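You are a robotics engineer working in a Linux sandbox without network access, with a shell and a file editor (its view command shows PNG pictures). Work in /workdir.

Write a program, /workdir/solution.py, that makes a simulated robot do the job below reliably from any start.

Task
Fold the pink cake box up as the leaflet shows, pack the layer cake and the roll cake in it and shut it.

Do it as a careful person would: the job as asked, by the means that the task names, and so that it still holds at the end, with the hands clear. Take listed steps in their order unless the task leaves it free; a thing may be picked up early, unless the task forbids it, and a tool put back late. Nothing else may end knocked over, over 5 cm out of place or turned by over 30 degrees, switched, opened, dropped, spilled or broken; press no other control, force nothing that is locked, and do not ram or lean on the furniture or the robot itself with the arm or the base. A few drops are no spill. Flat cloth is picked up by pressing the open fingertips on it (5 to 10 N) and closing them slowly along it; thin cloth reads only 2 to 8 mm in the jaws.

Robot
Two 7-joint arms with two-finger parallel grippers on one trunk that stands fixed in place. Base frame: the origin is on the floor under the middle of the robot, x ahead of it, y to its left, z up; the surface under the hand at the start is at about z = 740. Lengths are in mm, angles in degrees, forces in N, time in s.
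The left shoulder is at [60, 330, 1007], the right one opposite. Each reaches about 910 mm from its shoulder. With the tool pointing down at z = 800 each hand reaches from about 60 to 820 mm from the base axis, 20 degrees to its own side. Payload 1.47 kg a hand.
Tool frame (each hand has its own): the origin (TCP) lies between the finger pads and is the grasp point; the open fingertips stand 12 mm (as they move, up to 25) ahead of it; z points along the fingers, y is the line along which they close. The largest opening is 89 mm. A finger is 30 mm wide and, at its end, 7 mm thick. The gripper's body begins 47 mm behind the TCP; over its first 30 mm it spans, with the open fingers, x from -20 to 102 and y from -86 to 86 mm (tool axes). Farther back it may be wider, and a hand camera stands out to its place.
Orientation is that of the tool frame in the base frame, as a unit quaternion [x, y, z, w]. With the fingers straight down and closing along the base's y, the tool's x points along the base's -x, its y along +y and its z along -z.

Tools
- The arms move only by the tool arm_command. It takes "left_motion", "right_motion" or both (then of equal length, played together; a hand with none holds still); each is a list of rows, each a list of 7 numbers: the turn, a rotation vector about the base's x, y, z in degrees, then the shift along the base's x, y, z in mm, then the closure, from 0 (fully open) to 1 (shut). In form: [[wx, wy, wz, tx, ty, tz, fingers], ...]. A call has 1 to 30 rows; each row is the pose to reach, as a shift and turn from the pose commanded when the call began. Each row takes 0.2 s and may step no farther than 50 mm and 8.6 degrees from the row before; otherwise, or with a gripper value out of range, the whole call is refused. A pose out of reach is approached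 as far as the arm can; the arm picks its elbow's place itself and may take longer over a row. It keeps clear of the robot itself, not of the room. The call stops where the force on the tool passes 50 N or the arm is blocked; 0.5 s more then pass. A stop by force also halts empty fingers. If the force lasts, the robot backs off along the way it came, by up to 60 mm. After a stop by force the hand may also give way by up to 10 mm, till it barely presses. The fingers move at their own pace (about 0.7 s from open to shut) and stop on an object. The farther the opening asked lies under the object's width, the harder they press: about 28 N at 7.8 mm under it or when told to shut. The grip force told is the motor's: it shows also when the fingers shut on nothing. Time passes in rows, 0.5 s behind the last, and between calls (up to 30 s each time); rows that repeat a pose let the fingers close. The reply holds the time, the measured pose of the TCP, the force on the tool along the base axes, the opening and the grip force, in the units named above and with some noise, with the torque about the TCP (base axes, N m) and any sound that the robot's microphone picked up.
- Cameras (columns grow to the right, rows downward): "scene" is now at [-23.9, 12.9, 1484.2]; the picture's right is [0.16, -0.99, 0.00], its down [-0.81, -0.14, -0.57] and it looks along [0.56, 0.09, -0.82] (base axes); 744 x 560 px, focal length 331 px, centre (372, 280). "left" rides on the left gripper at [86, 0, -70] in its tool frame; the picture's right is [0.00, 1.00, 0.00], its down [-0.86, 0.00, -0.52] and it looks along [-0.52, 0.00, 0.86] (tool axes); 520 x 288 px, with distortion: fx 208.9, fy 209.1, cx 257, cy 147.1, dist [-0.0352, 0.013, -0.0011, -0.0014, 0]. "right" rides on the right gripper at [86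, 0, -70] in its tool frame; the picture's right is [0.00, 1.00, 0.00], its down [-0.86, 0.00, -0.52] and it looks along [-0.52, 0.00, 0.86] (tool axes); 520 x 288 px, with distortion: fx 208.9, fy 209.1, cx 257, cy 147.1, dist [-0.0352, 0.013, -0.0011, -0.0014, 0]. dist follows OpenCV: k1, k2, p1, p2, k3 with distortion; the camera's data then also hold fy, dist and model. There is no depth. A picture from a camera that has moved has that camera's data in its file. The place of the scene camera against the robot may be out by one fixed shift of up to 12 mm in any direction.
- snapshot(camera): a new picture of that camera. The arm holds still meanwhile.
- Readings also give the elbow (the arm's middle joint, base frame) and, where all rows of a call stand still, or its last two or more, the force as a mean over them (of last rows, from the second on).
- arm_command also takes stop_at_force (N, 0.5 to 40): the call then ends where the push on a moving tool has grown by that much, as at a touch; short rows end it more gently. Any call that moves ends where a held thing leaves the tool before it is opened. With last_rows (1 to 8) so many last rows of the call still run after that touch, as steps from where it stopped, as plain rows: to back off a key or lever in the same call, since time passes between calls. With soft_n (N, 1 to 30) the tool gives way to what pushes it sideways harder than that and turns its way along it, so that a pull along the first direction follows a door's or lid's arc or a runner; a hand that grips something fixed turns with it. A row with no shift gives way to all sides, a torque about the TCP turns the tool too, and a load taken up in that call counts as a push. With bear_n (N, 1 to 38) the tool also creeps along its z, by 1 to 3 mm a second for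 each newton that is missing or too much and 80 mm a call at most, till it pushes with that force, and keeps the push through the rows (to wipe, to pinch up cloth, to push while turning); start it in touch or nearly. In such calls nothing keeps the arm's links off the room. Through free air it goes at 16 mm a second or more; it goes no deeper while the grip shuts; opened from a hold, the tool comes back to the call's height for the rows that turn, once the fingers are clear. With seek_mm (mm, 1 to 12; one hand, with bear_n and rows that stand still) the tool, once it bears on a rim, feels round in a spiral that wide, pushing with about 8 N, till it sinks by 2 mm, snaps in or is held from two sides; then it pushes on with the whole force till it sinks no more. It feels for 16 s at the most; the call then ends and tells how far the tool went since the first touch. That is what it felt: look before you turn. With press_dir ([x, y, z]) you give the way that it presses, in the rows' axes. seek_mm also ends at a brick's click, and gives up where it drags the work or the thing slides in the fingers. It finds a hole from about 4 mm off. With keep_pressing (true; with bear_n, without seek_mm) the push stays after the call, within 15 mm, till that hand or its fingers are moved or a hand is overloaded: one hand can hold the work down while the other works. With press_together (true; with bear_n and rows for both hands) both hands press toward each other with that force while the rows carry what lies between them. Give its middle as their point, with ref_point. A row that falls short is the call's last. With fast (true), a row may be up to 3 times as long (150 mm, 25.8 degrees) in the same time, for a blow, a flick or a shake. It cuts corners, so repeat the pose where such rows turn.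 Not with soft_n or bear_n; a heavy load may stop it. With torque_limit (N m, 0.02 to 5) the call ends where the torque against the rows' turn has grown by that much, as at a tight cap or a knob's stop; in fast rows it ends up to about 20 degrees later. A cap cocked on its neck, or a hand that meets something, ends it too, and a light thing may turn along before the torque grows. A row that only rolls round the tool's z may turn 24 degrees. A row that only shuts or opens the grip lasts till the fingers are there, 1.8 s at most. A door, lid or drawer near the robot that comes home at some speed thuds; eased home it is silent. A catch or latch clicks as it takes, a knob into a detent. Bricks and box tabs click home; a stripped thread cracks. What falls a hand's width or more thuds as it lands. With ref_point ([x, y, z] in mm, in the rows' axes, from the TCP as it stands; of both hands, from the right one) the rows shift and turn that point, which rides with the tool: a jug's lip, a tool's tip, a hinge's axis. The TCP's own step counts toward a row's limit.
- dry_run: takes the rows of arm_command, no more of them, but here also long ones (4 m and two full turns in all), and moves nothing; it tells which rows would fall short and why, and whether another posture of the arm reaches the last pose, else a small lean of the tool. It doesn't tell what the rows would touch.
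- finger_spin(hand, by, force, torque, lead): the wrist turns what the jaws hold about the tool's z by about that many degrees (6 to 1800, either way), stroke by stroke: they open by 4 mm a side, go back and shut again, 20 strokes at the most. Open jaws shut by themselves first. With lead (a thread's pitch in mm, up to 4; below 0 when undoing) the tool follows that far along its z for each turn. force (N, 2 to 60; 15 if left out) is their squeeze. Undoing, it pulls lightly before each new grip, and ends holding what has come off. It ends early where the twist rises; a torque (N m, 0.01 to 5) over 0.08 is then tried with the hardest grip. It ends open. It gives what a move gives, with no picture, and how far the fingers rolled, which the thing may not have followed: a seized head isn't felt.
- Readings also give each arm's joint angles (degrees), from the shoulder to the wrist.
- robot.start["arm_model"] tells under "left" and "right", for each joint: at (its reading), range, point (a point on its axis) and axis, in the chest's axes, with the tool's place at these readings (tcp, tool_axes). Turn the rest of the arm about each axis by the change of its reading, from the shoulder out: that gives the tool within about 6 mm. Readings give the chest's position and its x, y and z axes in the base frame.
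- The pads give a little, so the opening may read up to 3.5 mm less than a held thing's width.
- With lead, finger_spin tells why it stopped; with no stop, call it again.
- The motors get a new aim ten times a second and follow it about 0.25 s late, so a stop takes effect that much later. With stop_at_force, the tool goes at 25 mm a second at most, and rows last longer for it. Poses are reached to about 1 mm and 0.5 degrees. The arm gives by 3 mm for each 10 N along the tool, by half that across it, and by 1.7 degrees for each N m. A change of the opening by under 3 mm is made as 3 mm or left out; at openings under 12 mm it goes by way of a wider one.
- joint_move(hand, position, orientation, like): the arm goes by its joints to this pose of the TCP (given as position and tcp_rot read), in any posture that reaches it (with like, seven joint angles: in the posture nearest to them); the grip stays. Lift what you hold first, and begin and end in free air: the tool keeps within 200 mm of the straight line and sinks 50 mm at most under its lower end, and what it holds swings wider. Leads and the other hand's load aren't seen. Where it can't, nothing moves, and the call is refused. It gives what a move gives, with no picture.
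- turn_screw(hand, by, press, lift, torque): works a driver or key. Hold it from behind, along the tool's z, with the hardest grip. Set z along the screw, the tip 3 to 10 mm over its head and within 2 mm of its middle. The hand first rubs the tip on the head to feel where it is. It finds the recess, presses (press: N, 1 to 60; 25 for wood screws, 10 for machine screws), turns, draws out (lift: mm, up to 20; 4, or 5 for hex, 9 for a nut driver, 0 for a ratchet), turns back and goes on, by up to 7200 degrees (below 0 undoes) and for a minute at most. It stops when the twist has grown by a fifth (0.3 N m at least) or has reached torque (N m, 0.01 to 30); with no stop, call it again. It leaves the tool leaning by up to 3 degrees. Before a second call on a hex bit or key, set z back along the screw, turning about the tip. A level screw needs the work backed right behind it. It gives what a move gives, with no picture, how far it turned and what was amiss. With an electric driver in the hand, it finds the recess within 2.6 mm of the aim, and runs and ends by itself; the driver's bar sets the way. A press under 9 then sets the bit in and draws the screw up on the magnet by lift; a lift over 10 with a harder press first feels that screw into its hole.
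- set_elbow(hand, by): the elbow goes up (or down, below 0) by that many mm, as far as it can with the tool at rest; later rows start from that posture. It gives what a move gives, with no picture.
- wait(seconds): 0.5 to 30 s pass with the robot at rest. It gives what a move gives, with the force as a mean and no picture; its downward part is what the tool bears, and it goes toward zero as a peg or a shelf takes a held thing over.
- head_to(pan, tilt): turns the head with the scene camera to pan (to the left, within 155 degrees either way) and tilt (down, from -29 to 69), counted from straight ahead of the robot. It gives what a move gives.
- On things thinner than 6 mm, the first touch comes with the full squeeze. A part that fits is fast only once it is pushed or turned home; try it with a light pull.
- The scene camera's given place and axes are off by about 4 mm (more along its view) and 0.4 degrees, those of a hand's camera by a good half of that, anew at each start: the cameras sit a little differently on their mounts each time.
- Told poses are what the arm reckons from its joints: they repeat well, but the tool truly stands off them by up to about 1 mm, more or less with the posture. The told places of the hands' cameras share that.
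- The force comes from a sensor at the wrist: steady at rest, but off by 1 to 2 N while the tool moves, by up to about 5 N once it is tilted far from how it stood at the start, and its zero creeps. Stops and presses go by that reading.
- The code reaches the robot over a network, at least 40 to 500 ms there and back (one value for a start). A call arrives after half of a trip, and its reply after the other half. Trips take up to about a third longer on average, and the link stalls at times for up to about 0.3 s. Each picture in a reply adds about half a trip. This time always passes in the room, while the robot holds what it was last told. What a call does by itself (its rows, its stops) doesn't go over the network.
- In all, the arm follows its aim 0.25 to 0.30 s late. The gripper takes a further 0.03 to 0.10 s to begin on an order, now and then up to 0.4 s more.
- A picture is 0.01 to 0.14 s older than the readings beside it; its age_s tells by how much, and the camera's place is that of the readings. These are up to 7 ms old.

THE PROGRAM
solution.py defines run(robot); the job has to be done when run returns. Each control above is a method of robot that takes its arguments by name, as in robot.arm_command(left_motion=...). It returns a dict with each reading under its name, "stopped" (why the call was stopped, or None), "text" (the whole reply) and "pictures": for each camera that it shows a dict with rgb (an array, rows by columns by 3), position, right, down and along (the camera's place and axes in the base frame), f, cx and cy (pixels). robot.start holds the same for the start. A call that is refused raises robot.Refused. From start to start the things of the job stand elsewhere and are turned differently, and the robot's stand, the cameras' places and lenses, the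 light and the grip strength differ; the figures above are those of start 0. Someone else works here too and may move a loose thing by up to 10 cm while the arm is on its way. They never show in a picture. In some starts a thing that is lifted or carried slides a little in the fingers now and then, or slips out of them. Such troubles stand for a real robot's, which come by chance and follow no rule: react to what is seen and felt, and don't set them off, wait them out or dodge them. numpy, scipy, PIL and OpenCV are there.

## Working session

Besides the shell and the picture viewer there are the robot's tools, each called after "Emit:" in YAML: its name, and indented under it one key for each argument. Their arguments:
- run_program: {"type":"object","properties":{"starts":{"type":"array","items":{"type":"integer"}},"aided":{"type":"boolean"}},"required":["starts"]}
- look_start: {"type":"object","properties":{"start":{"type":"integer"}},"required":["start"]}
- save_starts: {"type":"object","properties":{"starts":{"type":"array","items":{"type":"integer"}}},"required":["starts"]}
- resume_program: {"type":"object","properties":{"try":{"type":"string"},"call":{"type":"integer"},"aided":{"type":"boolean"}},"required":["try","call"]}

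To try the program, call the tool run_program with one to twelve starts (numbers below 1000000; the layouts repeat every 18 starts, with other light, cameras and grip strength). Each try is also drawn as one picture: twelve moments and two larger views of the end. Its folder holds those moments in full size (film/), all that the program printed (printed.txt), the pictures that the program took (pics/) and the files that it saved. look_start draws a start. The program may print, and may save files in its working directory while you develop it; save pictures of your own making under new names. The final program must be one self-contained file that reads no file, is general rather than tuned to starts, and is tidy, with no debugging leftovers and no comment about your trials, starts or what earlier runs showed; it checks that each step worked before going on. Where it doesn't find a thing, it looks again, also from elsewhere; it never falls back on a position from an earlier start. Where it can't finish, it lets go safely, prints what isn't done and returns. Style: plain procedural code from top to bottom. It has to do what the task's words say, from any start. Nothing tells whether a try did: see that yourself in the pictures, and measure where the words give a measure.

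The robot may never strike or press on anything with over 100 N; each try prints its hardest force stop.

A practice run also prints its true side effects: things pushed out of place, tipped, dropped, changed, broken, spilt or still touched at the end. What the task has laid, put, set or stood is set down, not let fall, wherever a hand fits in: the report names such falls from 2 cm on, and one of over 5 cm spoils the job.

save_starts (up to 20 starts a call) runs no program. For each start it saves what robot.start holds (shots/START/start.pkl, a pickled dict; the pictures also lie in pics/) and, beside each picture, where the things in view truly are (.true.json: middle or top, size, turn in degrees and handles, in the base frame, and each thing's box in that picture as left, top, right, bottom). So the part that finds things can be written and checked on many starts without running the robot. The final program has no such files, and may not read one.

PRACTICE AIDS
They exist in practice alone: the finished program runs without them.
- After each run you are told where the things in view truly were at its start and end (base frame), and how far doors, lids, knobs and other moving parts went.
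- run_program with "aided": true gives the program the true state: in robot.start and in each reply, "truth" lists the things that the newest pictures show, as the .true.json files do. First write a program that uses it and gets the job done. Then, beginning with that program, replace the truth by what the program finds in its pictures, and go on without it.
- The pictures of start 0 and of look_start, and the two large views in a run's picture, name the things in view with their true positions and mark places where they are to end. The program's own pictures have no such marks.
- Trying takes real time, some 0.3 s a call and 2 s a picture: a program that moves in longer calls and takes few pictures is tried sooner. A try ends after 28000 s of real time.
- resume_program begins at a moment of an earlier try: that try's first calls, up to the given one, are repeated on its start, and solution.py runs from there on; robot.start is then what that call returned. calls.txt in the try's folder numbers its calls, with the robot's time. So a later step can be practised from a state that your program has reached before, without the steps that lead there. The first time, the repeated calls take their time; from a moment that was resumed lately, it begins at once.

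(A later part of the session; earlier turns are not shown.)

```bash
cd /workdir; cat src/a_geom.py src/b_arm.py src/c_eyes.py
```

```text
"""Folds a roll-end cake box from its flat blank, packs two cakes in it and shuts it.

Places on the box are given in its own frame: u toward the lid, v to the left, h up from
the table, with the origin under the middle of its base. A side s is +1 (left) or -1 (right).
"""
import re

import cv2
import numpy as np
from scipy.spatial.transform import Rotation

TABLE = 740.0
HAND = {1: 'left', -1: 'right'}
state = {}


def vec(*numbers):
    return np.array(numbers, float)


def unit(v):
    return np.asarray(v, float) / np.linalg.norm(v)


def rot(axis, degrees):
    return cv2.Rodrigues(unit(axis) * np.radians(degrees))[0]


def turn(degrees):
    return rot((0, 0, 1), degrees)


def cos_sin(degrees):
    return np.cos(np.radians(degrees)), np.sin(np.radians(degrees))


# ---------------------------------------------------------------- the blank

def both_sides(half):
    return np.vstack([half, half[::-1] * (1, -1)])


def blank_panels():
    """Name: (parent, point on the crease, crease direction, outline in the flat blank)."""
    panels = {
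        'base': (None, None, None, both_sides(vec((-63.6, 95.8), (63.6, 95.8)))),
        'front': ('base', (-63.6, 0), (0, 1),
                  both_sides(vec((-63.6, 93.4), (-121.5, 93.4), (-121.5, 10), (-114, 7), (-111.5, 0)))),
        'back': ('base', (63.6, 0), (0, -1), both_sides(vec((63.6, 93.4), (121.5, 93.4)))),
        'lid': ('back', (121.5, 0), (0, -1), both_sides(vec((121.5, 87.5), (245.7, 87.5)))),
        'tuck': ('lid', (245.7, 0), (0, -1), both_sides(vec((245.7, 84), (280, 84), (293, 77), (299, 62)))),
    }
    ear = vec((65, 93.4), (66, 150), (70, 153.5), (104, 153.5), (118, 128), (120.5, 93.4))
    wing = vec((123, 87.5), (129, 105), (143, 119), (160, 130), (176, 137.5), (224, 137.5), (242, 87.5))
    for s, side in HAND.items():
        for name, parent, v, outline in (
                ('front ear', 'front', 93.4, ear * (-1, 1)),
                ('back ear', 'back', 93.4, ear),
                ('wing', 'lid', 87.5, wing),
                ('outer', 'base', 95.8, vec((-64.5, 95.8), (-64.5, 153.8), (64.5, 153.8), (64.5, 95.8))),
                ('top', side + ' outer', 153.8, vec((-61, 153.8), (-61, 158.6), (61, 158.6), (61, 153.8))),
                ('inner', side + ' top', 158.6, vec((-61, 158.6), (-58.5, 215.5), (58.5, 215.5), (61, 158.6)))):
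            panels[side + ' ' + name] = (parent, (0, s * v), (s, 0), outline * (1, s))
    return panels


PANELS = blank_panels()


def panel_frames(folds):
    """Turn and shift of each panel in the box frame, for these fold angles."""
    frames = {'base': (np.eye(3), vec(0, 0, 1))}
    for name, (parent, point, axis, _) in PANELS.items():
        if parent and folds.get(name):
            R0, t0 = frames[parent]
            R, p = rot((*axis, 0), folds[name]), vec(*point, 0)
            frames[name] = (R0 @ R, t0 + R0 @ (p - R @ p))
        elif parent:
            frames[name] = frames[parent]
    return frames


def on_panel(name, folds, u, v):
    """Where a point of the flat blank lies once folded, and the axes of its panel."""
    R, t = panel_frames(folds)[name]
    return R @ vec(u, v, 0) + t, R


def box_faces(pose, folds):
    """The panels' outlines in the base frame, for a box at pose (x, y, yaw)."""
    B, centre = turn(pose[2]), vec(pose[0], pose[1], TABLE)
    return [PANELS[name][3] @ (B @ R)[:, :2].T + (B @ t + centre) for name, (R, t) in panel_frames(folds).items()]


# ---------------------------------------------------------------- the arms

JOINT_POINTS = vec((0, 0, 0), (0, 0, 0), (0, 0, 293), (52.5, 0, 293), (-25, 0, 635.5), (-25, 0, 635.5), (-101, 0, 732.5))
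JOINT_RANGE = vec((-172, -113, -172, 0, -172, -92, -172), (172, 115, 172, 178, 172, 175, 172))


def call(control, **arguments):
    state['reading'] = getattr(state['robot'], control)(**arguments)
    return state['reading']


def reading(s, name):
    return state['reading'][HAND[s] + '_' + name]


def measured(s):
    return vec(*reading(s, 'position')), Rotation.from_quat(reading(s, 'tcp_rot')).as_matrix()


def resync(s):
    state[s] = (*measured(s), state[s][2])


def tip_ahead(opening):
    """How far the fingertips stand ahead of the TCP."""
    return np.sqrt(55 ** 2 - (opening / 2 - 9) ** 2) - 29.84


def tips_height(s):
    return measured(s)[0][2] - tip_ahead(reading(s, 'gripper_width')) - TABLE


def grip_force(s):
    return np.mean([call('wait', seconds=0.5)[HAND[s] + '_gripper_force'] for _ in range(3)])


def holds_cake(s):
    return reading(s, 'gripper_width') > 20 and grip_force(s) > 0.6


def down(yaw=0, pitch=0, roll=0):
    """Tool pointing down with its x toward yaw, then pitched and rolled about its own axes."""
    return turn(yaw) @ np.diag((1., -1, -1)) @ rot((0, 1, 0), pitch) @ rot((1, 0, 0), roll)


def lean(yaw, toward_u=0, toward_v=0):
    """Tool pointing down with its x toward yaw, its body leaning by these angles."""
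    slope = np.tan(np.radians((toward_u, toward_v)))
    tilt = np.degrees(np.arctan(np.hypot(*slope)))
    return rot((-slope[1], slope[0], 0), tilt) @ down(yaw) if tilt else down(yaw)


def waypoint(tip, R, opening=0, pose=None):
    """TCP pose that brings the middle of the fingertips to a place in the box frame."""
    x, y, yaw = state['pose'] if pose is None else pose
    R = turn(yaw) @ R
    return vec(x, y, TABLE) + turn(yaw) @ vec(*tip) - R[:, 2] * tip_ahead(opening), R, opening


def rotation_between(first, second):
    return Rotation.from_matrix(second @ first.T).as_rotvec()


def rows_through(paths, mm, deg):
    """Cuts the hands' paths into rows of at most mm and deg, in step with each other."""
    rows, last = [], {s: state[s] for s in paths}
    for goals in zip(*paths.values()):
        goals = dict(zip(paths, goals))
        turns = {s: rotation_between(last[s][1], goals[s][1]) for s in paths}
        count = int(np.ceil(max(max(np.linalg.norm(goals[s][0] - last[s][0]) / mm,
                                    np.degrees(np.linalg.norm(turns[s])) / deg, 0.5) for s in paths) - 1e-6))
        for t in np.arange(1, count + 1) / count:
            rows.append({s: (last[s][0] + t * (goals[s][0] - last[s][0]),
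                             Rotation.from_rotvec(t * turns[s]).as_matrix() @ last[s][1], goals[s][2]) for s in paths})
        last = goals
    return rows


def play(paths, mm=40, deg=8, hold=0, loaded=False, **options):
    """Moves the hands along {side: TCP waypoints}. True if a touch ended the move."""
    rows = rows_through(paths, mm, deg)
    rows += rows[-1:] * hold
    while rows:
        part, rows = rows[:30], rows[30:]
        motions = {HAND[s] + '_motion': [
            [*np.degrees(rotation_between(state[s][1], row[s][1])).tolist(),
             *(row[s][0] - state[s][0]).tolist(), float(1 - row[s][2] / 89)] for row in part] for s in paths}
        stopped = call('arm_command', **motions, **options)['stopped']
        state.update(part[-1])
        if not stopped and all(np.linalg.norm(measured(s)[0] - state[s][0]) < 12 for s in paths):
            continue
        for s in paths:
            resync(s)
        if stopped and 'as much as was asked' in stopped:
            return True
        if 'left the tool' not in (stopped or '') or (loaded and not any(map(holds_cake, paths))):
            raise RuntimeError(stopped or 'a hand fell short of its pose')
        # Fingers that slide off a flap, or a soft grip that wavers, also count as a thing leaving the tool: carry on.
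        rest = part[int(re.search(r'row (\d+)', stopped).group(1)) - 1:] + rows
        rows = rows_through({s: [row[s] for row in rest] for s in paths}, mm, deg)
    return False


def path(s, poses, **options):
    """Moves one hand along (fingertips, tool axes[, opening]) poses in the box frame."""
    return play({s: [waypoint(*pose) for pose in poses]}, **options)


def shift(s, offset, opening=None, **options):
    position, R = measured(s)
    return play({s: [(position + offset, R, state[s][2] if opening is None else opening)]}, **options)


def forward(s, angles):
    """The TCP's pose and the joints' points and axes for these joint angles."""
    R, t, points, axes = np.eye(3), vec(60, 330 * s, 1007), [], []
    for i, point in enumerate(JOINT_POINTS):
        axis = vec(0, 1, 0) if i % 2 else vec(0, 0, -s)
        points.append(R @ point + t)
        axes.append(R @ axis)
        step = rot(axis, angles[i])
        t, R = R @ (point - step @ point) + t, R @ step
    return R @ vec(-101, 0, 882.3) + t, R @ np.diag((-1., -1, 1)), np.array(points), np.array(axes)


def posture(s, position, R):
    """Elbow-up joint angles for a pose, as far from the twisting joints' limits as can be."""
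    found = []
    for wrist in (0, 110, -110):
        angles = vec(-s * np.degrees(np.arctan2(position[1] - 330 * s, position[0] - 60)), 10, 0, 110, 0, 60, wrist)
        for n in range(80):
            tcp, axes_now, points, axes = forward(s, angles)
            error = np.r_[(position - tcp) / 300, rotation_between(axes_now, R)]
            J = np.vstack([np.cross(axes, tcp - points).T / 300, axes.T])
            inverse = J.T @ np.linalg.inv(J @ J.T + 1e-3 * np.eye(6))
            relax = -np.radians(angles) * vec(0, 0, 0.2, 0, 0.06, 0, 0.02) * (n < 70)
            step = inverse @ (error - J @ relax) + relax
            angles = np.clip(angles + np.degrees(step / max(1, np.abs(step).max() / 0.4)), *JOINT_RANGE)
        found.append((3e4 * np.linalg.norm(error) + np.abs(angles) @ vec(0, 0, 1, 0, 0.5, 0, 0.3), angles.tolist()))
    return min(found)[1]


def swing(s, goal):
    """Goes through free air by the joints, which also brings the arm into a good posture."""
    position, R, _ = goal
    call('joint_move', hand=HAND[s], position=position.tolist(),
         orientation=Rotation.from_matrix(R).as_quat().tolist(), like=posture(s, position, R))
    resync(s)


def park_pose(s):
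    x, y, _ = state['pose']
    return waypoint((max(x - 20, 310), y + s * 250, 170), down(), 0, (0, 0, 0))


def aside_pose(s):
    return vec(310, s * 440, 1000), down(), 0


def park(*sides):
    """Takes the hands up beside the box. An arm that has wound itself up is set right farther out."""
    play({s: [park_pose(s)] for s in sides})
    for s in sides:
        if np.linalg.norm(measured(s)[0] - state[s][0]) > 2:
            resync(s)  # After a touch the commanded pose is only known to within the arm's give.
        if np.abs(vec(*reading(s, 'joint angles')) - posture(s, *measured(s))).max() > 70:
            play({s: [aside_pose(s)]})
            swing(s, aside_pose(s))
            play({s: [park_pose(s)]})


def stand_aside():
    """Takes both hands out of the scene camera's view of the table."""
    for s in HAND:
        if np.linalg.norm(measured(s)[0] - aside_pose(s)[0]) > 10:
            swing(s, aside_pose(s))


def press(s, u, v, R, opening, depth):
    """Feels for the card from above and then bears on it by sinking that much deeper."""
    path(s, [((u, v, 14), R, opening)])
    if not path(s, [((u, v, -6), R, opening)], stop_at_force=3):
        raise RuntimeError('nothing was felt under the fingertips')
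    shift(s, vec(0, 0, -depth), mm=5)


def retreat():
    """Lets go of whatever the hands hold and takes them out of the way."""
    def back_off(s):
        resync(s)
        if state[s][0][2] < TABLE + 200:
            if reading(s, 'gripper_width') > 0.8:
                shift(s, vec(0, 0, 0), max(45, min(state[s][2] + 12, 89)), hold=4)
            shift(s, -60 * measured(s)[1][:, 2], mm=20)
            shift(s, vec(0, 0, max(0, TABLE + 240 - measured(s)[0][2])))
        shift(s, vec(0, 0, 0), 0)

    for move in (back_off, lambda s: swing(s, aside_pose(s))):
        for s in sorted(HAND, key=lambda s: -s * measured(s)[0][1]):
            try:
                move(s)
            except (RuntimeError, state['robot'].Refused) as trouble:
                print('The', HAND[s], 'hand could not move away freely:', trouble)


# ---------------------------------------------------------------- seeing

FINE = 3
WOOD = vec(0.26, -0.36)


def wood_hue(hues):
    wood = WOOD
    for _ in range(4):
        alike = hues[np.linalg.norm(hues - wood, axis=2) < 0.17]
        wood = np.median(alike, axis=0) if len(alike) > 400 else wood
    return wood


def develop(picture, woods):
    """A picture freed of distortion, with how much each pixel looks like each thing (-1 to 1).

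    The table's hue in all pictures of this camera so far (woods) tells its colour cast.
    """
    K = vec((picture['f'], 0, picture['cx']), (0, picture.get('fy', picture['f']), picture['cy']), (0, 0, 1))
    rgb = cv2.undistort(picture['rgb'], K, vec(*picture.get('dist', (0, 0, 0, 0, 0))))
    light = np.log(cv2.GaussianBlur(rgb.astype(np.float32), (0, 0), 0.8) + 4)
    hues = light[..., ::2] - light[..., 1:2]
    woods.append(wood_hue(hues[::3, ::3]))
    red, blue = np.moveaxis(np.float32(hues + WOOD - np.median(woods, axis=0)), 2, 0)
    lit = (light[..., 0] - 3.8) / 0.3
    likeness = {
        'card': [(blue + 0.13) / 0.2, (red + 0.6 * blue - 0.12) / 0.1, (0.55 - red + blue) / 0.2, (0.68 - red) / 0.15, lit],
        'wood': [(red - blue - 0.24) / 0.12, lit + 1],
        'layer cake': [(red + blue - 0.78) / 0.25, (blue - 0.04) / 0.1],
        'roll cake': [(-red - 0.6 * blue - 0.24) / 0.12, (-0.25 - blue) / 0.15]}
    view = {name: np.clip(np.min(tests, axis=0), -1, 1) for name, tests in likeness.items()}
    for name in CAKE_HEIGHT:
        # A cake tells neither for nor against the box, nor glare for or against a cake.
        view['card'] = np.maximum(view['card'], np.minimum(view[name], 0))
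        view[name] = np.maximum(view[name], np.clip((light[..., 1] - 4.85) / 0.2, -1, 0))
    view.update(K=K, eye=vec(*picture['position']), axes=np.column_stack([picture['right'], picture['down'], picture['along']]))
    return view


def project(view, points):
    local = (points - view['eye']) @ view['axes']
    return (local[..., :2] / np.maximum(local[..., 2:], 10)) @ view['K'][:2, :2] + view['K'][:2, 2]


def sample(view, thing, points):
    pixels = project(view, points).astype(np.float32)
    return cv2.remap(view[thing], pixels[..., 0], pixels[..., 1], cv2.INTER_LINEAR, borderValue=0)


def cover_counter(view, thing, faces):
    """A function that sums the likeness under the silhouette of faces near the given ones."""
    pixels = project(view, np.vstack(faces))
    size = view[thing].shape[::-1]
    low = np.clip(pixels.min(0) - 45, 0, np.subtract(size, 2)).astype(int)
    high = np.clip(pixels.max(0) + 45, low + 2, size).astype(int)
    patch = cv2.resize(view[thing][low[1]:high[1], low[0]:high[0]], None, fx=FINE, fy=FINE)
    ends = np.cumsum([len(face) for face in faces])[:-1]

    def cover(faces):
        corners = (project(view, np.vstack(faces)) - low + 0.5) * FINE - 0.5
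        mask = np.zeros(patch.shape, np.uint8)
        for outline in np.split(np.int32(np.round(np.clip(corners, -2e4, 2e4) * 16)), ends):
            cv2.fillPoly(mask, [outline], 1, shift=4)
        count = cv2.countNonZero(mask)
        return cv2.mean(patch, mask)[0] * count / FINE ** 2, count / FINE ** 2
    return cover


def climb(worth, start, steps, halvings=5):
    """Pattern search for the highest worth, along single and paired directions."""
    best, top = vec(*start), worth(vec(*start))
    single = np.diag(vec(*steps))
    paired = [single[i] + s * single[j] for i in range(min(3, len(best))) for j in range(i + 1, len(best)) for s in (1, -1)]
    for scale in 0.5 ** np.arange(halvings + 1):
        for sweep in range(12):
            before = top
            for direction in list(single) + (paired if sweep else []):
                for sign in (scale, -scale):
                    while (value := worth(best + sign * direction)) > top:
                        best, top = best + sign * direction, value
            if sweep and top - before < 0.5:
                break
    return best


def fit(view, thing, shape, start, steps, pull=0):
    """Fits shape(numbers) to the view; also tells the likeness under its silhouette, summed and as a mean."""
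    cover = cover_counter(view, thing, shape(vec(*start)))
    best = climb(lambda numbers: cover(shape(numbers))[0] - np.sum(pull * np.abs(numbers - start)), start, steps)
    worth, pixels = cover(shape(best))
    return best, worth, worth / max(pixels, 1)


def search(view, thing, spots, guess, span, swing_by):
    """The (x, y, yaw) near a guess at which most of these spots have the thing's colour."""
    shifts = np.mgrid[-span[0]:span[0] + 1:8, -span[1]:span[1] + 1:8, 0:1].reshape(3, -1).T + vec(*guess[:2], 0)
    found = []
    for yaw in guess[2] + np.arange(-swing_by, swing_by + 1, 6):
        worth = sample(view, thing, shifts[:, None] + spots @ turn(yaw).T).sum(1)
        found.append((worth.max(), *shifts[worth.argmax(), :2], yaw))
    return vec(*max(found)[1:])
```

```bash
cd /workdir; cat src/d_find.py src/f_run.py
```

```text
# ---------------------------------------------------------------- finding things

CAKE_HEIGHT = {'layer cake': 34, 'roll cake': 35}
CAKE_SIZE, BOARD_SIZE, BOARD_HEIGHT = vec(140, 42), vec(180, 100), 12
WELL_SEEN = 0.2


def photograph(camera):
    view = develop(state['robot'].snapshot(camera=camera)['pictures'][camera], state['woods'].setdefault(camera, []))
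    if camera == 'scene':
        correct(view, state['correction'])
    else:
        for thing in ('card', 'wood'):
            view[thing][165:, 225:295] = view[thing][225:, 190:330] = view[thing][250:] = 0
    return view


def correct(view, correction):
    view['eye'], view['axes'] = view['eye'] + correction[:3], turn(correction[3]) @ view['axes']
    return view


def card_spots(folds):
    return np.vstack([face + k * (face.mean(0) - face) for face in box_faces((0, 0, 0), folds) for k in (0.15, 0.5)])


def box_in(view, expected, span=120, swing_by=30):
    """The box's pose and folds in a view, and how well it fills its silhouette.

    The named folds are tried both as expected and as they were before; the latter must fit clearly better to win.
    """
    names = list(expected)

    def folds(angles):
        return {**state['folds'], **dict(zip(names, angles))}

    def best_fit(angles):
        poses = [search(view, 'card', card_spots(folds(angles)), state['pose'], (span, span), swing_by), state['pose']]
        return max((fit(view, 'card', lambda numbers: box_faces(numbers[:3], folds(numbers[3:])), np.r_[pose, angles],
                        [6, 6, 2] + [16] * len(names), vec(0, 0, 0, *[0.2] * len(names))) for pose in poses),
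                   key=lambda result: result[1])
    found = best_fit(list(expected.values()))
    before = best_fit([state['folds'].get(name, 0) for name in names]) if names else found
    numbers, _, filled = before if before[1] > found[1] + 60 else found
    return numbers[:3], folds(numbers[3:]), filled


def look(expected=(), span=120, swing_by=30):
    """Updates the box's pose, and the folds that are expected to have changed."""
    for _ in range(2):
        pose, folds, filled = box_in(photograph('scene'), dict(expected), span, swing_by)
        if filled > WELL_SEEN:
            state['pose'], state['folds'] = pose, folds
            return
        stand_aside()
        span, swing_by = 280, 90
    raise RuntimeError('the box is not to be seen')


def table_edge(view, near):
    """The x of the table's front edge, where the wood ends."""
    xs, ys = np.arange(180, near[0] - 40), near[1] + np.arange(-280, 280, 4)
    points = np.stack(np.broadcast_arrays(xs[:, None], ys, TABLE), -1)
    wood = np.where(sample(view, 'card', points) > -0.5, 0, sample(view, 'wood', points))
    return xs[np.argmin(np.cumsum(wood.sum(1)))] + 3


def survey():
    """Measures the flat blank and the table's edge with a hand camera, and corrects the scene camera by it.

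    Two views from opposite sides cancel the errors of the hand camera's mount.
    """
    s, poses, edges = 1 if state['pose'][1] > 40 else -1, [], []
    above = (*state['pose'][:2], 0)
    for way in (1, -1):
        play({s: [waypoint((30, 0, 240), down(), 0, above), waypoint((30, way * 15, 240), down(90 * way, 6), 0, above)]}, hold=2)
        view = photograph(HAND[s])
        poses.append(box_in(view, {})[0])
        edges.append(table_edge(view, poses[-1]))
    park(s)
    if np.linalg.norm(poses[0] - poses[1]) > 20:
        raise RuntimeError('the two views of the blank disagree')
    # Glare can hide the wood near the edge, which only ever makes the edge seem farther.
    state['pose'], state['edge'] = np.mean(poses, 0), min(np.mean(edges), min(edges) + 4)
    state['correction'] = np.zeros(4)
    view, faces = photograph('scene'), box_faces(state['pose'], {})
    cover = cover_counter(view, 'card', faces)

    def worth(c):
        return cover([(face - view['eye'] - c[:3]) @ turn(c[3]) + view['eye'] for face in faces])[0] - 0.2 * abs(c[2])
    state['correction'] = climb(worth, np.zeros(4), (4, 4, 4, 0.3))


def cake_faces(name, place):
    """The coloured faces of a cake at (x, y, height of its underside, yaw)."""
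    if name == 'layer cake':
        half, section = 70, vec((-19.5, 31), (-19.5, 34), (19.5, 34), (19.5, 31))
    else:
        half, section = 69, vec(*[(21 * c, 17.5 + 17.5 * n) for c, n in map(cos_sin, range(0, 360, 30))])
    ends = [np.c_[np.full(len(section), end), section] @ turn(place[3]).T + place[:3] for end in (-half, half)]
    return ends + [vec(ends[0][i - 1], ends[0][i], ends[1][i], ends[1][i - 1]) for i in range(len(section))]


def cake_in(view, name, guess, span, rise=0):
    """Where the view shows the cake near the guess, or None. With rise, its height is fitted too."""
    spots = np.mgrid[-60:61:20, -12:13:12, 0:1].reshape(3, -1).T + vec(0, 0, guess[2] + CAKE_HEIGHT[name] - 3)
    x, y, yaw = search(view, name, spots, guess[[0, 1, 3]], span, 90)
    place, _, filled = fit(view, name, lambda p: cake_faces(name, p), (x, y, guess[2], yaw), (4, 4, rise, 3))
    return place if filled > WELL_SEEN else None


def find_cake(name):
    """Looks over the whole table with the scene camera, then with the hands' cameras."""
    stand_aside()
    guess = vec(600, 0, TABLE + BOARD_HEIGHT, 0)
    place = cake_in(photograph('scene'), name, guess, (350, 650))
    for s in HAND:
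        if place is None:
            play({s: [(vec(520, s * 400, 1080), down(0, 25), 0)]}, hold=2)
            place = cake_in(photograph(HAND[s]), name, guess, (350, 650))
    if place is None:
        raise RuntimeError('the %s is not to be seen' % name)
    return place


def gap(points, place, size):
    """Least distance from the points to a rectangle at (x, y, height, yaw); below 0 inside it."""
    out = np.abs((points[:, :2] - place[:2]) @ turn(place[3])[:2, :2]) - size / 2
    return np.min(np.linalg.norm(np.maximum(out, 0), axis=1) + np.minimum(out.max(1), 0))


def area(u_from, u_to, v_from, v_to):
    return np.mgrid[u_from:u_to:30j, v_from:v_to:50j].reshape(2, -1).T


BLANK = np.vstack([np.linspace(panel[3][i - 1], panel[3][i], 12) for panel in PANELS.values() for i in range(len(panel[3]))])


def placed(points, pose):
    return points @ turn(pose[2])[:2, :2].T + pose[:2]


def in_box_frame(point):
    return (point[:2] - state['pose'][:2]) @ turn(state['pose'][2])[:2, :2]


def room(pose, card=BLANK, hands=BLANK):
    """How far the card keeps from the boards, and the hands' low reach from the cakes on them."""
    return min(min(gap(placed(card, pose), board, BOARD_SIZE), gap(placed(hands, pose), board, CAKE_SIZE))
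               for board in state['boards'].values())


def roomy_pose(xs, y, leeway, card=BLANK, hands=BLANK):
    """A square pose with room to work in, at the farthest of these x and as near to y as can be."""
    return max((vec(x, y + aside, 0) for x in xs for aside in range(-leeway, leeway + 1, 6)),
               key=lambda pose: min(room(pose, card, hands), 22) + 0.03 * pose[0] - 0.1 * abs(pose[1] - y))


# ---------------------------------------------------------------- the job

def attempt(what, step, arguments, done, expected=(), tries=3):
    """Does a step, looks at the box and does the step again until done() holds."""
    state['task'] = what
    for _ in range(tries):
        try:
            step(*arguments)
            park(*HAND)
        except (RuntimeError, state['robot'].Refused) as trouble:
            print('Trouble while trying to %s: %s' % (what, trouble))
            retreat()
        look(expected)
        if done():
            return
    raise RuntimeError('it did not work in %d tries' % tries)


def folded(name, least, most=180):
    return least <= state['folds'].get(name, 0) <= most


def near(pose, mm, degrees):
    return bool(np.all(np.abs(state['pose'] - pose) <= (*np.broadcast_to(mm, 2), degrees)))


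def juts_out():
    return 17 < overhang(lifting_place()) < max(32, state['edge'] - 215)


def ears_folded(s):
    """Seen from the robot the front ear lies before other card, so the hand's camera checks that it doesn't stick out."""
    front, back = HAND[s] + ' front ear', HAND[s] + ' back ear'
    state['folds'][front] = 0
    sticks_out = box_in(photograph(HAND[s]), {front: 92}, 16, 0)[1][front] < 42
    state['folds'][front] = 0 if sticks_out else 92
    return not sticks_out and folded(back, 70, 125)


def lay_out():
    """Finds everything, frees the blank and drags it until its front wall overhangs the table."""
    call('head_to', pan=0, tilt=57)
    stand_aside()
    look(span=280, swing_by=90)
    attempt('measure the blank', survey, (), lambda: 'edge' in state)
    state['boards'] = {name: find_cake(name) for name in CAKE_HEIGHT}
    for name in CAKE_HEIGHT:
        def clear():
            return gap(placed(BLANK, state['pose']), state['boards'][name], BOARD_SIZE) > -4
        if not clear():
            attempt('push the board off the blank', uncover, (name,), clear)
    if not juts_out():
        attempt('drag the blank to the edge', drag, (), juts_out, tries=10)


def fold_box():
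    attempt('raise the front wall', raise_front, (), lambda: folded('front', 60, 110), {'front': 83})
    pose = roomy_pose([state['edge'] + 2], 0, 90, hands=area(232, 365, 0, 262))
    attempt('lift the lid', lift_lid, (pose,), lambda: folded('back', 22), {'back': 34, 'lid': 0})
    pose = roomy_pose(np.maximum(state['edge'] + 72, np.arange(360, 421, 10)), 0, 12, area(-65, 65, -216, 216),
                      np.vstack([area(-124, 120, -312, 312), area(-92, 72, -396, 396), area(232, 300, 50, 200)]))
    attempt('move the box off the edge', move_box, (pose,), lambda: near(pose, 20, 5), {'back': 34})
    attempt('raise the back wall', raise_back, (), lambda: folded('back', 72, 100), {'back': 81, 'lid': 0})
    for s, side in HAND.items():
        ears = {side + ' front ear': 92, side + ' back ear': 90}
        attempt('fold the %s ears' % side, fold_ears, (s,), lambda: ears_folded(s),
                {**ears, 'back': 75, 'front': 68})
    attempt('straighten the front wall', move_box, (pose,), lambda: near(pose, 20, 5), {'front': 87, 'back': 75})
    for s, side in HAND.items():
        wall = {side + ' outer': 90, side + ' top': 90, side + ' inner': 90, side + ' front ear': 90, side + ' back ear': 90}
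        attempt('fold the %s wall' % side, fold_side, (s,),
                lambda: s in state['walled'] and folded(side + ' outer', 80), {**wall, 'back': 89})
    pose = roomy_pose([max(state['edge'] + 115, 450)], 0, 60, area(-65, 80, -140, 140), area(-130, 120, -200, 200))
    attempt('move the box back', move_box, (pose,), lambda: near(pose, 20, 5), {'back': 89})
    attempt('fold the tuck flap', fold_tuck, (), lambda: folded('tuck', 30), {'tuck': 49, 'back': 87, 'lid': 0})
    for s, side in HAND.items():
        attempt('fold the %s wing' % side, fold_wing, (s,), lambda: folded(side + ' wing', 87),
                {side + ' wing': 90, 'back': 84, 'lid': -2})


def packed(name, least_u, most_u):
    """Whether the cake lies across the box, with its middle within these bounds."""
    x, y, yaw = state['pose']
    seen = cake_in(photograph('scene'), name, vec(x, y, TABLE + 2, yaw + 90), (64, 40))
    if seen is None:
        return False
    state['packed'][name] = seen
    u, v = in_box_frame(seen)
    return least_u < u < most_u and abs(v) < 26 and abs((seen[3] - yaw) % 180 - 90) < 20


def lid_shut():
    """Seen from above a lid that stands ajar looks shut, so a hand's camera checks from the side."""
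    path(1, [((-22, 230, 50), lean(0, 0, 55))], hold=2)
    view = photograph('left')
    view['card'] += 0.25  # The near wall lies in the hand's shade.
    park(1)

    def folds(lid):
        return {**state['folds'], 'lid': lid, 'tuck': np.interp(lid, (62, 72), (55, 90))}
    fits = [fit(view, 'card', lambda numbers: box_faces(numbers[:3], folds(numbers[3])), (*state['pose'], lid),
                (4, 4, 1, 6), vec(2, 2, 2, 0.5)) for lid in (90, 75, 50, 20)]
    numbers, _, filled = max(fits, key=lambda found: found[1])
    state['folds'] = folds(numbers[3])
    look()
    return filled > WELL_SEEN and folded('lid', 85)


def pack_and_shut():
    for s, name, direction, distance in state['pushes'][::-1]:
        if distance > 25:
            attempt('push the board back', push_board, (s, name, -direction, distance), lambda: True)
    attempt('pack the layer cake', pack, ('layer cake', -10), lambda: packed('layer cake', -45, 52), tries=5)
    attempt('push the layer cake back', push_cake_back, ('layer cake',), lambda: packed('layer cake', 34, 52))
    attempt('pack the roll cake', pack, ('roll cake', -19), lambda: packed('roll cake', -45, 5), tries=5)
    attempt('shut the lid', shut_lid, (), lid_shut, {'lid': 85, 'tuck': 90, 'back': 90}, tries=5)


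def run(robot):
    state.clear()
    state.update(robot=robot, reading=robot.start, task='find the things', pose=vec(480, 0, 0), folds={},
                 correction=np.zeros(4), pushes=[], walled=set(), woods={}, packed={})
    for s in HAND:
        state[s] = (*measured(s), 89)
    try:
        lay_out()
        fold_box()
        pack_and_shut()
        print('The box is folded, packed and shut.')
    except (RuntimeError, robot.Refused) as trouble:
        print('Not done: could not %s (%s); the steps after it are left undone.' % (state['task'], trouble))
        retreat()
```

```bash
cd /workdir; cat src/e_steps.py
```

```text
# ---------------------------------------------------------------- laying the blank out

def push_board(s, name, direction, distance):
    """Pushes a board along one of its axes with two fingertips."""
    board = state['boards'][name]
    half = np.abs(direction @ turn(board[3])[:, :2]) @ BOARD_SIZE / 2
    yaw = s * ((s * np.degrees(np.arctan2(direction[1], direction[0])) + 135) % 180 - 135)
    start = vec(*board[:2], 5) - direction * (half + 28)
    poses = [start + (0, 0, 110), start, start + direction * (12.5 + distance), start + direction * distance,
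             start + direction * distance + (0, 0, 110)]
    goals = [waypoint(tip, down(yaw), 55, (0, 0, 0)) for tip in poses]
    play({s: goals[:1]})
    play({s: goals[1:]}, mm=10)


def uncover(name):
    """Pushes a board that lies on the blank off it, the shortest way, while the other hand holds the blank."""
    board, outline = state['boards'][name], placed(BLANK, state['pose'])
    s = 1 if board[1] > state['pose'][1] else -1
    directions = [turn(board[3] + quarter)[:, 0] for quarter in (0, 90, 180, 270)]
    distance, direction = next((d, way) for d in range(4, 400, 4) for way in directions
                               if gap(outline, board + np.r_[way * d, 0], BOARD_SIZE) > 8)
    path(-s, [((0, -s * 20, 60), down(), 0)])
    press(-s, 0, -s * 20, down(), 0, 6)
    push_board(s, name, direction, distance)
    state['pushes'].append((s, name, direction, distance))
    shift(-s, vec(0, 0, 80))
    state['boards'][name] = find_cake(name)


def overhang(v):
    """How far the front wall juts over the table's edge, all across a finger at v."""
    return state['edge'] - placed(vec((-121.5, v - 8), (-121.5, v + 8)), state['pose'])[:, 0].max()


def lifting_place():
    """The v at which the front wall juts out best for a finger to get under it."""
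    return min((-70, -55, -40, -25, 25, 40, 55, 70), key=lambda v: abs(overhang(v) - 24) + 0.05 * abs(abs(v) - 50))


def drag():
    """Strokes the blank toward the table's edge with light fingertips, of whose way it follows about half."""
    pose, way = state['pose'], np.clip(max(overhang(50), overhang(-50)) - 24, -70, 40)
    move = max((vec(way, aside, 0) for aside in range(-40, 41, 4)),
               key=lambda move: sum(min(room(pose + share * move), 10) for share in (0.2, 0.5, 1.2)) - 0.05 * abs(move[1]))
    path(-1, [((70, 0, 60), down(), 89)])
    press(-1, 70, 0, down(), 89, 1.5)
    position, R, _ = state[-1]
    play({-1: [(position + 2 * move, R, 89)]}, mm=12)
    shift(-1, vec(0, 0, 50))


# ---------------------------------------------------------------- front and back

def raise_front():
    """Folds the overhanging front wall from below, far past upright because it springs back."""
    v = lifting_place()
    wrist_y = placed(vec(-270, v), state['pose'])[1]
    s, R = 1 if wrist_y < 0 else -1, down(0, 35, np.interp(wrist_y, (-190, -70, 70, 190), (-25, 0, 0, 25)))

    def under(angle, reach, depth=0):
        c, n = cos_sin(angle)
        return vec(-63.6 - reach * c, v, reach * n) + depth * R[:, 2] - 15.5 * R[:, 0], R
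    path(-s, [((45, 0.6 * v, 60), lean(0, 10, -s * 10))])
    press(-s, 45, 0.6 * v, lean(0, 10, -s * 10), 0, 9)
    swing(s, waypoint((-150, v, 100), R))
    path(s, [under(0, 65, -30), under(0, 65, 18), under(0, 60, 18)], mm=20)
    path(s, [under(t, 59, 18) for t in range(5, 51, 5)] + [under(t, 43) for t in np.linspace(58, 148, 16)])
    call('wait', seconds=20)
    path(s, [under(110, 46), under(75, 50), ((-100, v, 80), R), ((-110, s * 110, 130), down())])
    shift(-s, vec(0, 0, 100))


def front_pose(s, h, opening=0, u=-63.6):
    return vec(u, s * 35, h), down(-s * 90), opening


def pinch_front(s):
    path(s, [front_pose(s, 110, 49, -73), front_pose(s, 30, 49, -73)])
    path(s, [front_pose(s, 30, 27, -66), front_pose(s, 31)], hold=3)
    holds(s, 1, 3.5, 'the front wall')


def holds(s, least, most, what):
    if not least < reading(s, 'gripper_width') < most:
        raise RuntimeError('the %s hand does not hold %s' % (HAND[s], what))


def carry(s, pose):
    state['pose'] = pose
    path(s, [front_pose(s, 31.5)], mm=25, deg=5, hold=1, loaded=True)
    holds(s, 1, 3.5, 'the front wall')


def release_front(s):
    path(s, [front_pose(s, 30.5), front_pose(s, 31, 44, -66)], hold=2)
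    path(s, [front_pose(s, 110, 44, -68)])


def move_box(pose):
    pinch_front(-1)
    carry(-1, pose)
    release_front(-1)


def behind_lid(s, angle, v=71):
    """Shut fingers reaching in from the side, under the tuck flap as lid and back wall turn up together."""
    c, n = cos_sin(angle)
    gap_under = 20 * abs(c) + 10 * n
    tip = vec(63.6 + 208 * c + gap_under * n, s * v, 208 * n - gap_under * c - np.interp(angle, (60, 100), (11, 0)))
    return tip, down(-s * np.interp(angle, (30, 70, 110, 150), (100, 90, 90, 110)), 50)


def lift_lid(pose):
    """Tips the blank over the table's edge, so that the other hand gets under the lid and can bend it up."""
    def tipped(angle, opening=0, back=0):
        tip, R, _ = front_pose(-1, 31)
        return rot((0, -1, 0), angle) @ (tip - R[:, 2] * back), rot((0, -1, 0), angle) @ R, opening
    pinch_front(-1)
    carry(-1, pose)
    tip, R = vec(274, 58, 25), down(-102, 68)
    swing(1, waypoint(tip + (0, 60, 110), R))
    path(-1, [tipped(t) for t in (4, 8, 12, 15, 18)], hold=1, loaded=True)
    holds(-1, 1, 3.5, 'the front wall')
    path(1, [(tip + (10, 60, 50), R), (tip + (9, 45, 8), R), (tip, R)], mm=20)
    path(-1, [tipped(t) for t in (15, 13, 11.5)], hold=1)
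    path(-1, [tipped(11.5, 36)], hold=2)
    path(-1, [tipped(11.5, 36, 60), ((10, -10, 85), lean(90, -20)), ((30, -10, 25), lean(90, -20))])
    path(-1, [((30, -10, -3), lean(90, -20))], mm=6)
    path(1, [behind_lid(1, t) for t in (*range(25, 97, 5), 85, 70, 55, 40, 28)]
         + [behind_lid(1, 28, 125), behind_lid(1, 50, 200)])
    shift(-1, vec(0, 0, 110))


def hold_side(s):
    """Presses a flat side wall onto the table with open fingers."""
    R = lean(s * 90, 0, s * 14)
    path(s, [((0, s * 205, 90), R, 89)])
    press(s, 0, s * 188, R, 89, 4.5)


def raise_back():
    hold_side(-1)
    path(1, [behind_lid(1, 50, 200), behind_lid(1, 20, 130), behind_lid(1, 20)])
    path(1, [behind_lid(1, t) for t in range(25, 151, 5)])
    call('wait', seconds=25)
    path(1, [behind_lid(1, t) for t in (135, 120, 105, 90, 75, 62)] + [behind_lid(1, 62, 200)])
    shift(-1, vec(0, 0, 110))


def against(name, folds, u, v, R, half=(15.5, 10)):
    """Shut fingertips that touch the outside of a panel at this point of it."""
    point, axes = on_panel(name, folds, u, v)
    return point - axes[:, 2] * (1 + np.abs(axes[:, 2] @ R[:, :2]) @ half), R


def fold_ears(s):
    """Folds the ears of both walls right over, so that they spring back to a little inside the side's line."""
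    def ear(wall, angle):
        name = '%s %s ear' % (HAND[s], wall)
        if wall == 'back':
            R, leaning, u = lean(s * 20, np.interp(angle, (0, 90), (-15, -30)), s * 52), (78, 86, 80, 70), 87.6
        else:
            R, leaning, u = lean(-s * 60, 0, s * 10), (78, 88, 84, 74), -87.6
        return against(name, {wall: np.interp(angle, (0, 30, 90, 160), leaning), name: angle}, u, s * 133.4, R)
    hold_side(-s)
    for wall, ways_in, ways_out in (('back', ((20, 70, 80), (20, 40, 28), (20, 0, 0)), ((-35, 0, 10), (-60, 20, 55))),
                                    ('front', ((-20, 0, 75), (-20, 0, 0)), ((25, 0, 10), (25, 0, 60)))):
        tip, R = ear(wall, 0)
        path(s, [(tip + vec(*way) * (1, s, 1), R) for way in ways_in] + [ear(wall, t) for t in range(0, 171, 10)])
        call('wait', seconds=2)
        tip, R = ear(wall, 170)
        path(s, [(tip + vec(*way) * (1, s, 1), R) for way in ways_out])
    path(s, [((-60, s * 170, 110), R)])
    shift(-s, vec(0, 0, 110))


# ---------------------------------------------------------------- the side walls

def beside(s, corner, slant, opening=0):
    """Jaws across side s, slanting outward; corner is the (v, h) of the outer fingertip's pad."""
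    c, n = cos_sin(slant)
    R = rot((-s, 0, 0), slant) @ lean(0, -np.interp(slant, (40, 65), (13, 0)))
    return vec(-32, s * (corner[0] - opening / 2 * c), corner[1] + opening / 2 * n), R, opening


def tipped_up(v, h, tilt):
    """Where a point gets to when the box is tipped about its far bottom edge."""
    c, n = cos_sin(tilt)
    return vec(-95.8 + (v + 95.8) * c - h * n, (v + 95.8) * n + h * c)


def under_side(s, v, h, tilt):
    return beside(s, tipped_up(v, h, tilt) + 7 * vec(*cos_sin(70)) * (1, -1), 70)


def rolling(s, angle):
    """One finger stays outside the wall while the other takes the inner wall over its top.

    It pushes close to the two creases at first, so that the outer one of them gives way before the inner one.
    """
    reach = np.interp(angle, (50, 90, 115, 140, 155), (22, 17, 17, 36, 48))
    c, n = cos_sin(angle)
    inner = vec(np.interp(angle, (0, 90, 180), (96.8, 93, 90)) - reach * n, np.interp(angle, (0, 90, 180), (59, 60, 59)) + reach * c)
    outer = vec(97.5, min(46, inner[1]))
    across = inner - outer
    return beside(s, outer, np.degrees(np.arctan2(across[1], -across[0])), np.linalg.norm(across))


def roll_inner_wall(s):
    """Rolls the raised wall's inner half over the ears and seats its tabs. True if it then stands firm."""
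    path(s, [beside(s, (98, 46), 80, opening) for opening in (0, 17, 34, 34)])
    path(s, [rolling(s, t) for t in range(15, 146, 5)])
    call('wait', seconds=10)
    path(s, [rolling(s, t) for t in (150, 155, 160)])
    path(s, [beside(s, (93.5, 13), 0)], hold=4)
    path(s, [beside(s, (98, 14), 0, 10)], hold=5)
    # A lighter grip that slides down the wall takes the tabs into their slots.
    path(s, [beside(s, (101.5, 26), 0, 16)], hold=2)
    path(s, [beside(s, (94.5, 26), 0, 2)], hold=4)
    path(s, [beside(s, (94.5, 11), 0, 2)], mm=1.5)
    path(s, [beside(s, (98, 12), 0, 10)], hold=4)
    path(s, [beside(s, (105, 16), 0, 24)], hold=3)
    path(s, [beside(s, (105, 72), 0, 24), beside(s, (93, 72), 0)], hold=2)
    unloaded = reading(s, 'force')[2]
    path(s, [beside(s, (93, 64), 0), beside(s, (93, 57.5), 0)], mm=4, hold=8)
    firm = reading(s, 'force')[2] > unloaded + 5
    path(s, [beside(s, (93, 110), 0), beside(s, (200, 130), 0)])
    return firm


def fold_side(s):
    """Raises a side wall and rolls it over the ears.

    The other hand holds the far side, by its ears or by its finished wall, and tips the box
    so that the fingers get under the flat wall.
    """
    walled, side = -s in state['walled'], HAND[s]

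    def clamp(h, opening=0, tilt=0, v=93.4):
        v, h = tipped_up(-v, h + (22.2 if walled else 2.2), tilt)
        return vec(4, s * v, h), rot((s, 0, 0), tilt) @ lean(s * 180, -8), opening

    def outside(angle, reach, tilt=0):
        c, n = cos_sin(angle)
        return under_side(s, 95.8 + reach * c + n, 1 + reach * n - c, tilt)
    tip, R, opening = clamp(4, 36, v=94)
    way_in = [(tip + (-70, -s * 20, 120), down(s * 90), opening)] + [
        (tip + offset, R, opening) for offset in ((-40, 0, 100), (-8, 0, 60), (0, 0, 4))]
    aside = ((0, s * 230, 165), down(-s * 45, 30))
    path(-s, way_in)
    if not walled:
        path(-s, [(tip - (0, 0, 4), R, opening)], mm=3)
        path(s, [aside, behind_lid(s, 58, 200)] + [behind_lid(s, t) for t in (58, 65, 75, 83, 87)])
    path(-s, [clamp(1.5, 26), clamp(2.5, 16), clamp(3)], hold=3)
    holds(-s, *((5, 8) if walled else (1, 3.5)), 'the far side')
    if not walled:
        path(s, [behind_lid(s, 80), behind_lid(s, 70), behind_lid(s, 70, 200), aside])

    path(s, [beside(s, (250, 120), 50), under_side(s, 240, -18, 12)])
    path(-s, [clamp(3.5, 0, 12)], mm=10, deg=3, hold=1, loaded=True)
    path(s, [under_side(s, v, h, 12) for v, h in ((203, -14), (200, 0), (192, 24), (176, 42), (155, 48))], mm=15)
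    stages = ((45, 62, 9), (55, 52, 5), (65, 48, 2), (72, 47, 0), (80, 47, 0), (90, 47, 0))
    play({-s: [waypoint(*clamp(3.5 if tilt else 2.5, 0, tilt)) for _, _, tilt in stages],
          s: [waypoint(*outside(*stage)) for stage in stages]}, mm=6, deg=2)
    state['folds'].update({side + ' outer': 50, side + ' top': 40, side + ' inner': 55})
    for again in (False, True, True):
        if again:
            path(s, [beside(s, (200, 90), 50)] + [outside(t, 47) for t in (25, 45, 60, 72, 80, 90)], mm=15)
        if roll_inner_wall(s):
            state['walled'].add(s)
            break
    path(-s, [clamp(8, 40, v=94)], hold=2)
    path(-s, way_in[2::-1])


# ---------------------------------------------------------------- the lid's flaps

def fold_tuck():
    """Creases the tuck flap only a little past square: its spring is what keeps the lid shut."""
    def grip(angle, opening=0, out=0):
        point, axes = on_panel('tuck', {'back': 90, 'tuck': angle}, 272.7, -66)
        z = unit(vec(0, 1, 0) - 0.2 * axes[:, 0])
        x = unit(z * (axes[:, 0] @ z) - axes[:, 0])
        return point - z * out, np.column_stack([x, np.cross(z, x), z]), opening
    pinch_front(1)
    path(-1, [((20, -220, 220), lean(0, 0, -70), 44), grip(0, 44, 130), grip(0, 44, 60), grip(0, 44)])
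    path(-1, [grip(0)], hold=3)
    holds(-1, 1, 3.5, 'the tuck flap')
    path(-1, [grip(t) for t in (*range(5, 101, 5), *range(95, 59, -5))])
    path(-1, [grip(60, 36)], hold=2)
    path(-1, [grip(60, 36, 110), ((40, -220, 190), lean(0, 0, -60))])
    release_front(1)


def fold_wing(s):
    """Folds a wing of the lid right over, so that it springs back to square."""
    name = HAND[s] + ' wing'

    def wing(angle):
        folds = {'back': np.interp(angle, (60, 160), (90, 86.5)), 'lid': np.interp(angle, (0, 20, 90, 160), (0, 8, 0, -6)), name: angle}
        R = lean(s * 20, np.interp(angle, (0, 90), (0, -30)), s * 52)
        return against(name, folds, 163, s * np.interp(angle, (90, 125), (119.5, 126)), R)
    pinch_front(-s)
    tip, R = wing(0)
    path(s, [(tip + (20, s * 80, 40), R), (tip + (20, 0, 0), R)] + [wing(t) for t in np.linspace(0, 164, 18)])
    call('wait', seconds=10)
    tip, R = wing(164)
    path(s, [(tip + (-35, 0, 0), R), (tip + (-65, s * 15, 5), R), ((-30, s * 200, 140), R)])
    release_front(-s)


# ---------------------------------------------------------------- the cakes

SQUEEZE = {'layer cake': 9.4, 'roll cake': 4.4}
GRIP_NEEDED = {'layer cake': 2.5, 'roll cake': 1.0}
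TIPS_ABOVE_FOOT = {'layer cake': 6, 'roll cake': 11}


def squeeze(s, name):
    """Grips the cake between the open fingers, no harder than it needs; a slack grip is taken anew."""
    position, R, _ = state[s]
    for closer in (0, 0, 0, 1, 1, 2, 3, 5, 7):
        play({s: [(position, R, 47)]}, hold=2)
        play({s: [(position, R, CAKE_SIZE[1] - SQUEEZE[name] - closer)]}, hold=6)
        if grip_force(s) > GRIP_NEEDED[name]:
            return
    raise RuntimeError('the fingers do not feel the ' + name)


def grasp(s, name, place):
    """Comes down on a cake, looking again on the way, and grips it."""
    def over(height, opening):
        return waypoint((*place[:2], height), down(s * ((s * place[3] + 135) % 180 - 135)), opening, (0, 0, 0))
    height = 135
    for _ in range(6):
        play({s: [over(height, 70)]}, hold=2)
        seen = cake_in(photograph(HAND[s]), name, place, (130, 130), 3)
        if seen is None:
            raise RuntimeError('the hand camera does not show the ' + name)
        steady, place = np.linalg.norm(seen[:2] - place[:2]) < 7, seen
        if steady and height == 66:
            break
        height = 66 if steady or height == 135 else 135
    else:
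        raise RuntimeError('the %s does not stay in place' % name)
    play({s: [over(56, 64)]})
    play({s: [over(20, 64), over(3, 64)]}, mm=6, stop_at_force=2.5)
    if tips_height(s) > BOARD_HEIGHT + 12:
        raise RuntimeError('the fingers came down on top of the ' + name)
    foot = BOARD_HEIGHT if tips_height(s) > 6 else 0
    play({s: [over(foot + TIPS_ABOVE_FOOT[name], 47)]})
    squeeze(s, name)


def held_cake(s, name, view):
    """How far the held cake lies off the fingers' middle along the tool's x, and how far it looks turned."""
    position, R = measured(s)
    guess = vec(*position[:2], TABLE + tips_height(s) - TIPS_ABOVE_FOOT[name], np.degrees(np.arctan2(R[1, 0], R[0, 0])))
    seen = cake_in(view, name, guess, (40, 40))
    return (0, 0) if seen is None else ((seen[:3] - position) @ R[:, 0], (seen[3] - guess[3] + 90) % 180 - 90)


def stow(s, name, u):
    """Lifts the cake round the lid's wing, allows for any sliding in the fingers, lowers it and lets go."""
    R, floor = down(-s * 90), 2.5 + TIPS_ABOVE_FOOT[name]

    def carry_by(*stops, **options):
        return path(s, [((u, v, floor + up), R, state[s][2]) for u, v, up in stops], loaded=True, **options)
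    first_offset = held_cake(s, name, photograph(HAND[s]))[0]
    shift(s, vec(0, 0, 30), mm=10, loaded=True)
    u_now, v_now = in_box_frame(measured(s)[0])
    carry_by((u_now, s * max(abs(v_now), 215), 40), (-60, s * 215, 40), mm=25, deg=7, hold=1)
    view = photograph('scene')
    pose, _, filled = box_in(view, {})
    if filled < WELL_SEEN:
        raise RuntimeError('the box is not to be seen')
    state['pose'], v = pose, s * (held_cake(s, name, photograph(HAND[s]))[0] - first_offset)
    if abs(held_cake(s, name, view)[1]) > 9 or abs(v) > 30 or not holds_cake(s):
        raise RuntimeError('the %s has slipped in the fingers' % name)
    carry_by((-66, s * 200, 82), (-66, v, 82), (-26, v, 80), (-22, v, 64), mm=22, hold=1)
    carry_by((u - 2, v, 40), (u, v, 20), (u, v, 0), mm=15, stop_at_force=5)
    if tips_height(s) > floor + 10:
        raise RuntimeError('something is in the way of the ' + name)
    shift(s, vec(0, 0, 0), 44, hold=3)
    path(s, [((u, v, 46), R, 44)], mm=12)
    path(s, [((-24, v, 70), R, 44), ((-66, v, 100), R), ((-66, s * 150, 130), R)])


def pack(name, u):
    """Sets a cake down across the box, or else beside it."""
    place = find_cake(name)
    s = 1 if place[1] > state['pose'][1] else -1
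    grasp(s, name, place)
    opening = state[s][2]
    try:
        stow(s, name, u)
    except RuntimeError:
        if holds_cake(s):
            u_now, v_now = in_box_frame(measured(s)[0])
            way_out = ((u_now - 6, v_now), (-66, v_now), (-66, s * 215)) if abs(v_now) < 200 else ()
            path(s, [((*stop, 96), down(-s * 90), opening) for stop in way_out], mm=22, loaded=True)
            shift(s, vec(0, 0, TIPS_ABOVE_FOOT[name] - tips_height(s)), opening, mm=10, stop_at_force=5)
        raise


def push_cake_back(name):
    """Pushes a cake to the back of the box, where the lid leaves the hand no room to set it down.

    The left fingers feel their way down past the front wall, and the right hand bears on a side wall while they push.
    """
    v, R = in_box_frame(state['packed'][name])[1], down(90)
    path(1, [((-66, 150, 120), R), ((-66, v, 100), R), ((-42, v, 70), R), ((-42, v, 52), R)], mm=25)
    if all(path(1, [((u, v, 47), R), ((u, v, 27), R)], stop_at_force=4) for u in range(-50, -37, 3)):
        raise RuntimeError('there is no room for the fingers before the ' + name)
    path(-1, [beside(-1, (200, 130), 50), beside(-1, (85, 76), 62)])
    if not path(-1, [beside(-1, (85, 52), 62)], stop_at_force=3):
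        raise RuntimeError('the side wall was not felt')
    shift(-1, vec(0, 0, -3.5))
    path(1, [((-34, v, 27), R), ((14, v, 24), lean(90, -14)), ((4, v, 27), lean(90, -14))], mm=8)
    path(1, [((-24, v, 70), R), ((-66, v, 100), R), ((-66, 150, 130), R)])
    path(-1, [beside(-1, (90, 80), 62), beside(-1, (200, 130), 50)])


# ---------------------------------------------------------------- shutting

def tuck_in(s):
    """One hand swings the tuck flap in past the front wall while the other rolls the lid down."""
    R = lean(-s * 90, -55)

    def on_tuck(lid, tuck, reach=36):
        return against('tuck', {'back': 90, 'lid': lid, 'tuck': tuck}, 245.7 + reach, 0, R, (15.5, 7))

    def on_lid(lid, back=0):
        """The fingers stand behind the hinge and stop the box from sliding; their knuckle holds the lid."""
        c, n = cos_sin(lid - 32)
        return vec(64.6 + back + 18 * n + 11 * c, 0, 59.5 - 18 * c + 11 * n), lean(s * 90, 32 - lid)
    swing(s, waypoint((-140, 0, 230), R))
    path(s, [((-140, 0, 70), R), ((-110, 0, 40), R), ((-73, 0, 32), R)], mm=30)
    path(-s, [((130, -s * 190, 110), down(s * 90)), ((130, -s * 120, 50), down(s * 90)), on_lid(32, 54)])
    path(-s, [on_lid(t) for t in (32, 40, 46, 51)], mm=8, deg=3)
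    path(s, [((-135, 0, 60), R), ((-135, 0, 160), R), on_tuck(55, 0)])
    path(s, [on_tuck(55, t) for t in range(20, 115, 4)], mm=4)
    stages = ((60, 114), (64, 114), (68, 112, 30), (72, 104, 22), (76, 60, 22))
    play({-s: [waypoint(*on_lid(stage[0])) for stage in stages], s: [waypoint(*on_tuck(*stage)) for stage in stages]}, mm=3, deg=1.5)
    path(s, [((-135, 0, 60), R)])
    path(-s, [on_lid(84)], deg=2)
    shift(-s, vec(0, 0, 50))
    path(-s, [((60, -s * 60, 170), down(s * 90))])
    path(s, [((-140, 0, 230), R)])
    swing(s, park_pose(s))


def shut_lid():
    """Tucks the flap in unless it is in, then holds the lid home for a while so that its crease sets."""
    s = 1 if state['pose'][1] < 0 else -1
    if not folded('lid', 66):
        tuck_in(s)
    path(-s, [((-45, 0, 150), down(s * 90)), ((-45, 0, 85), down(s * 90))])
    path(-s, [((-45, 0, 56), down(s * 90))], mm=3, stop_at_force=10)
    call('wait', seconds=10)
    shift(-s, vec(0, 0, 110))
```

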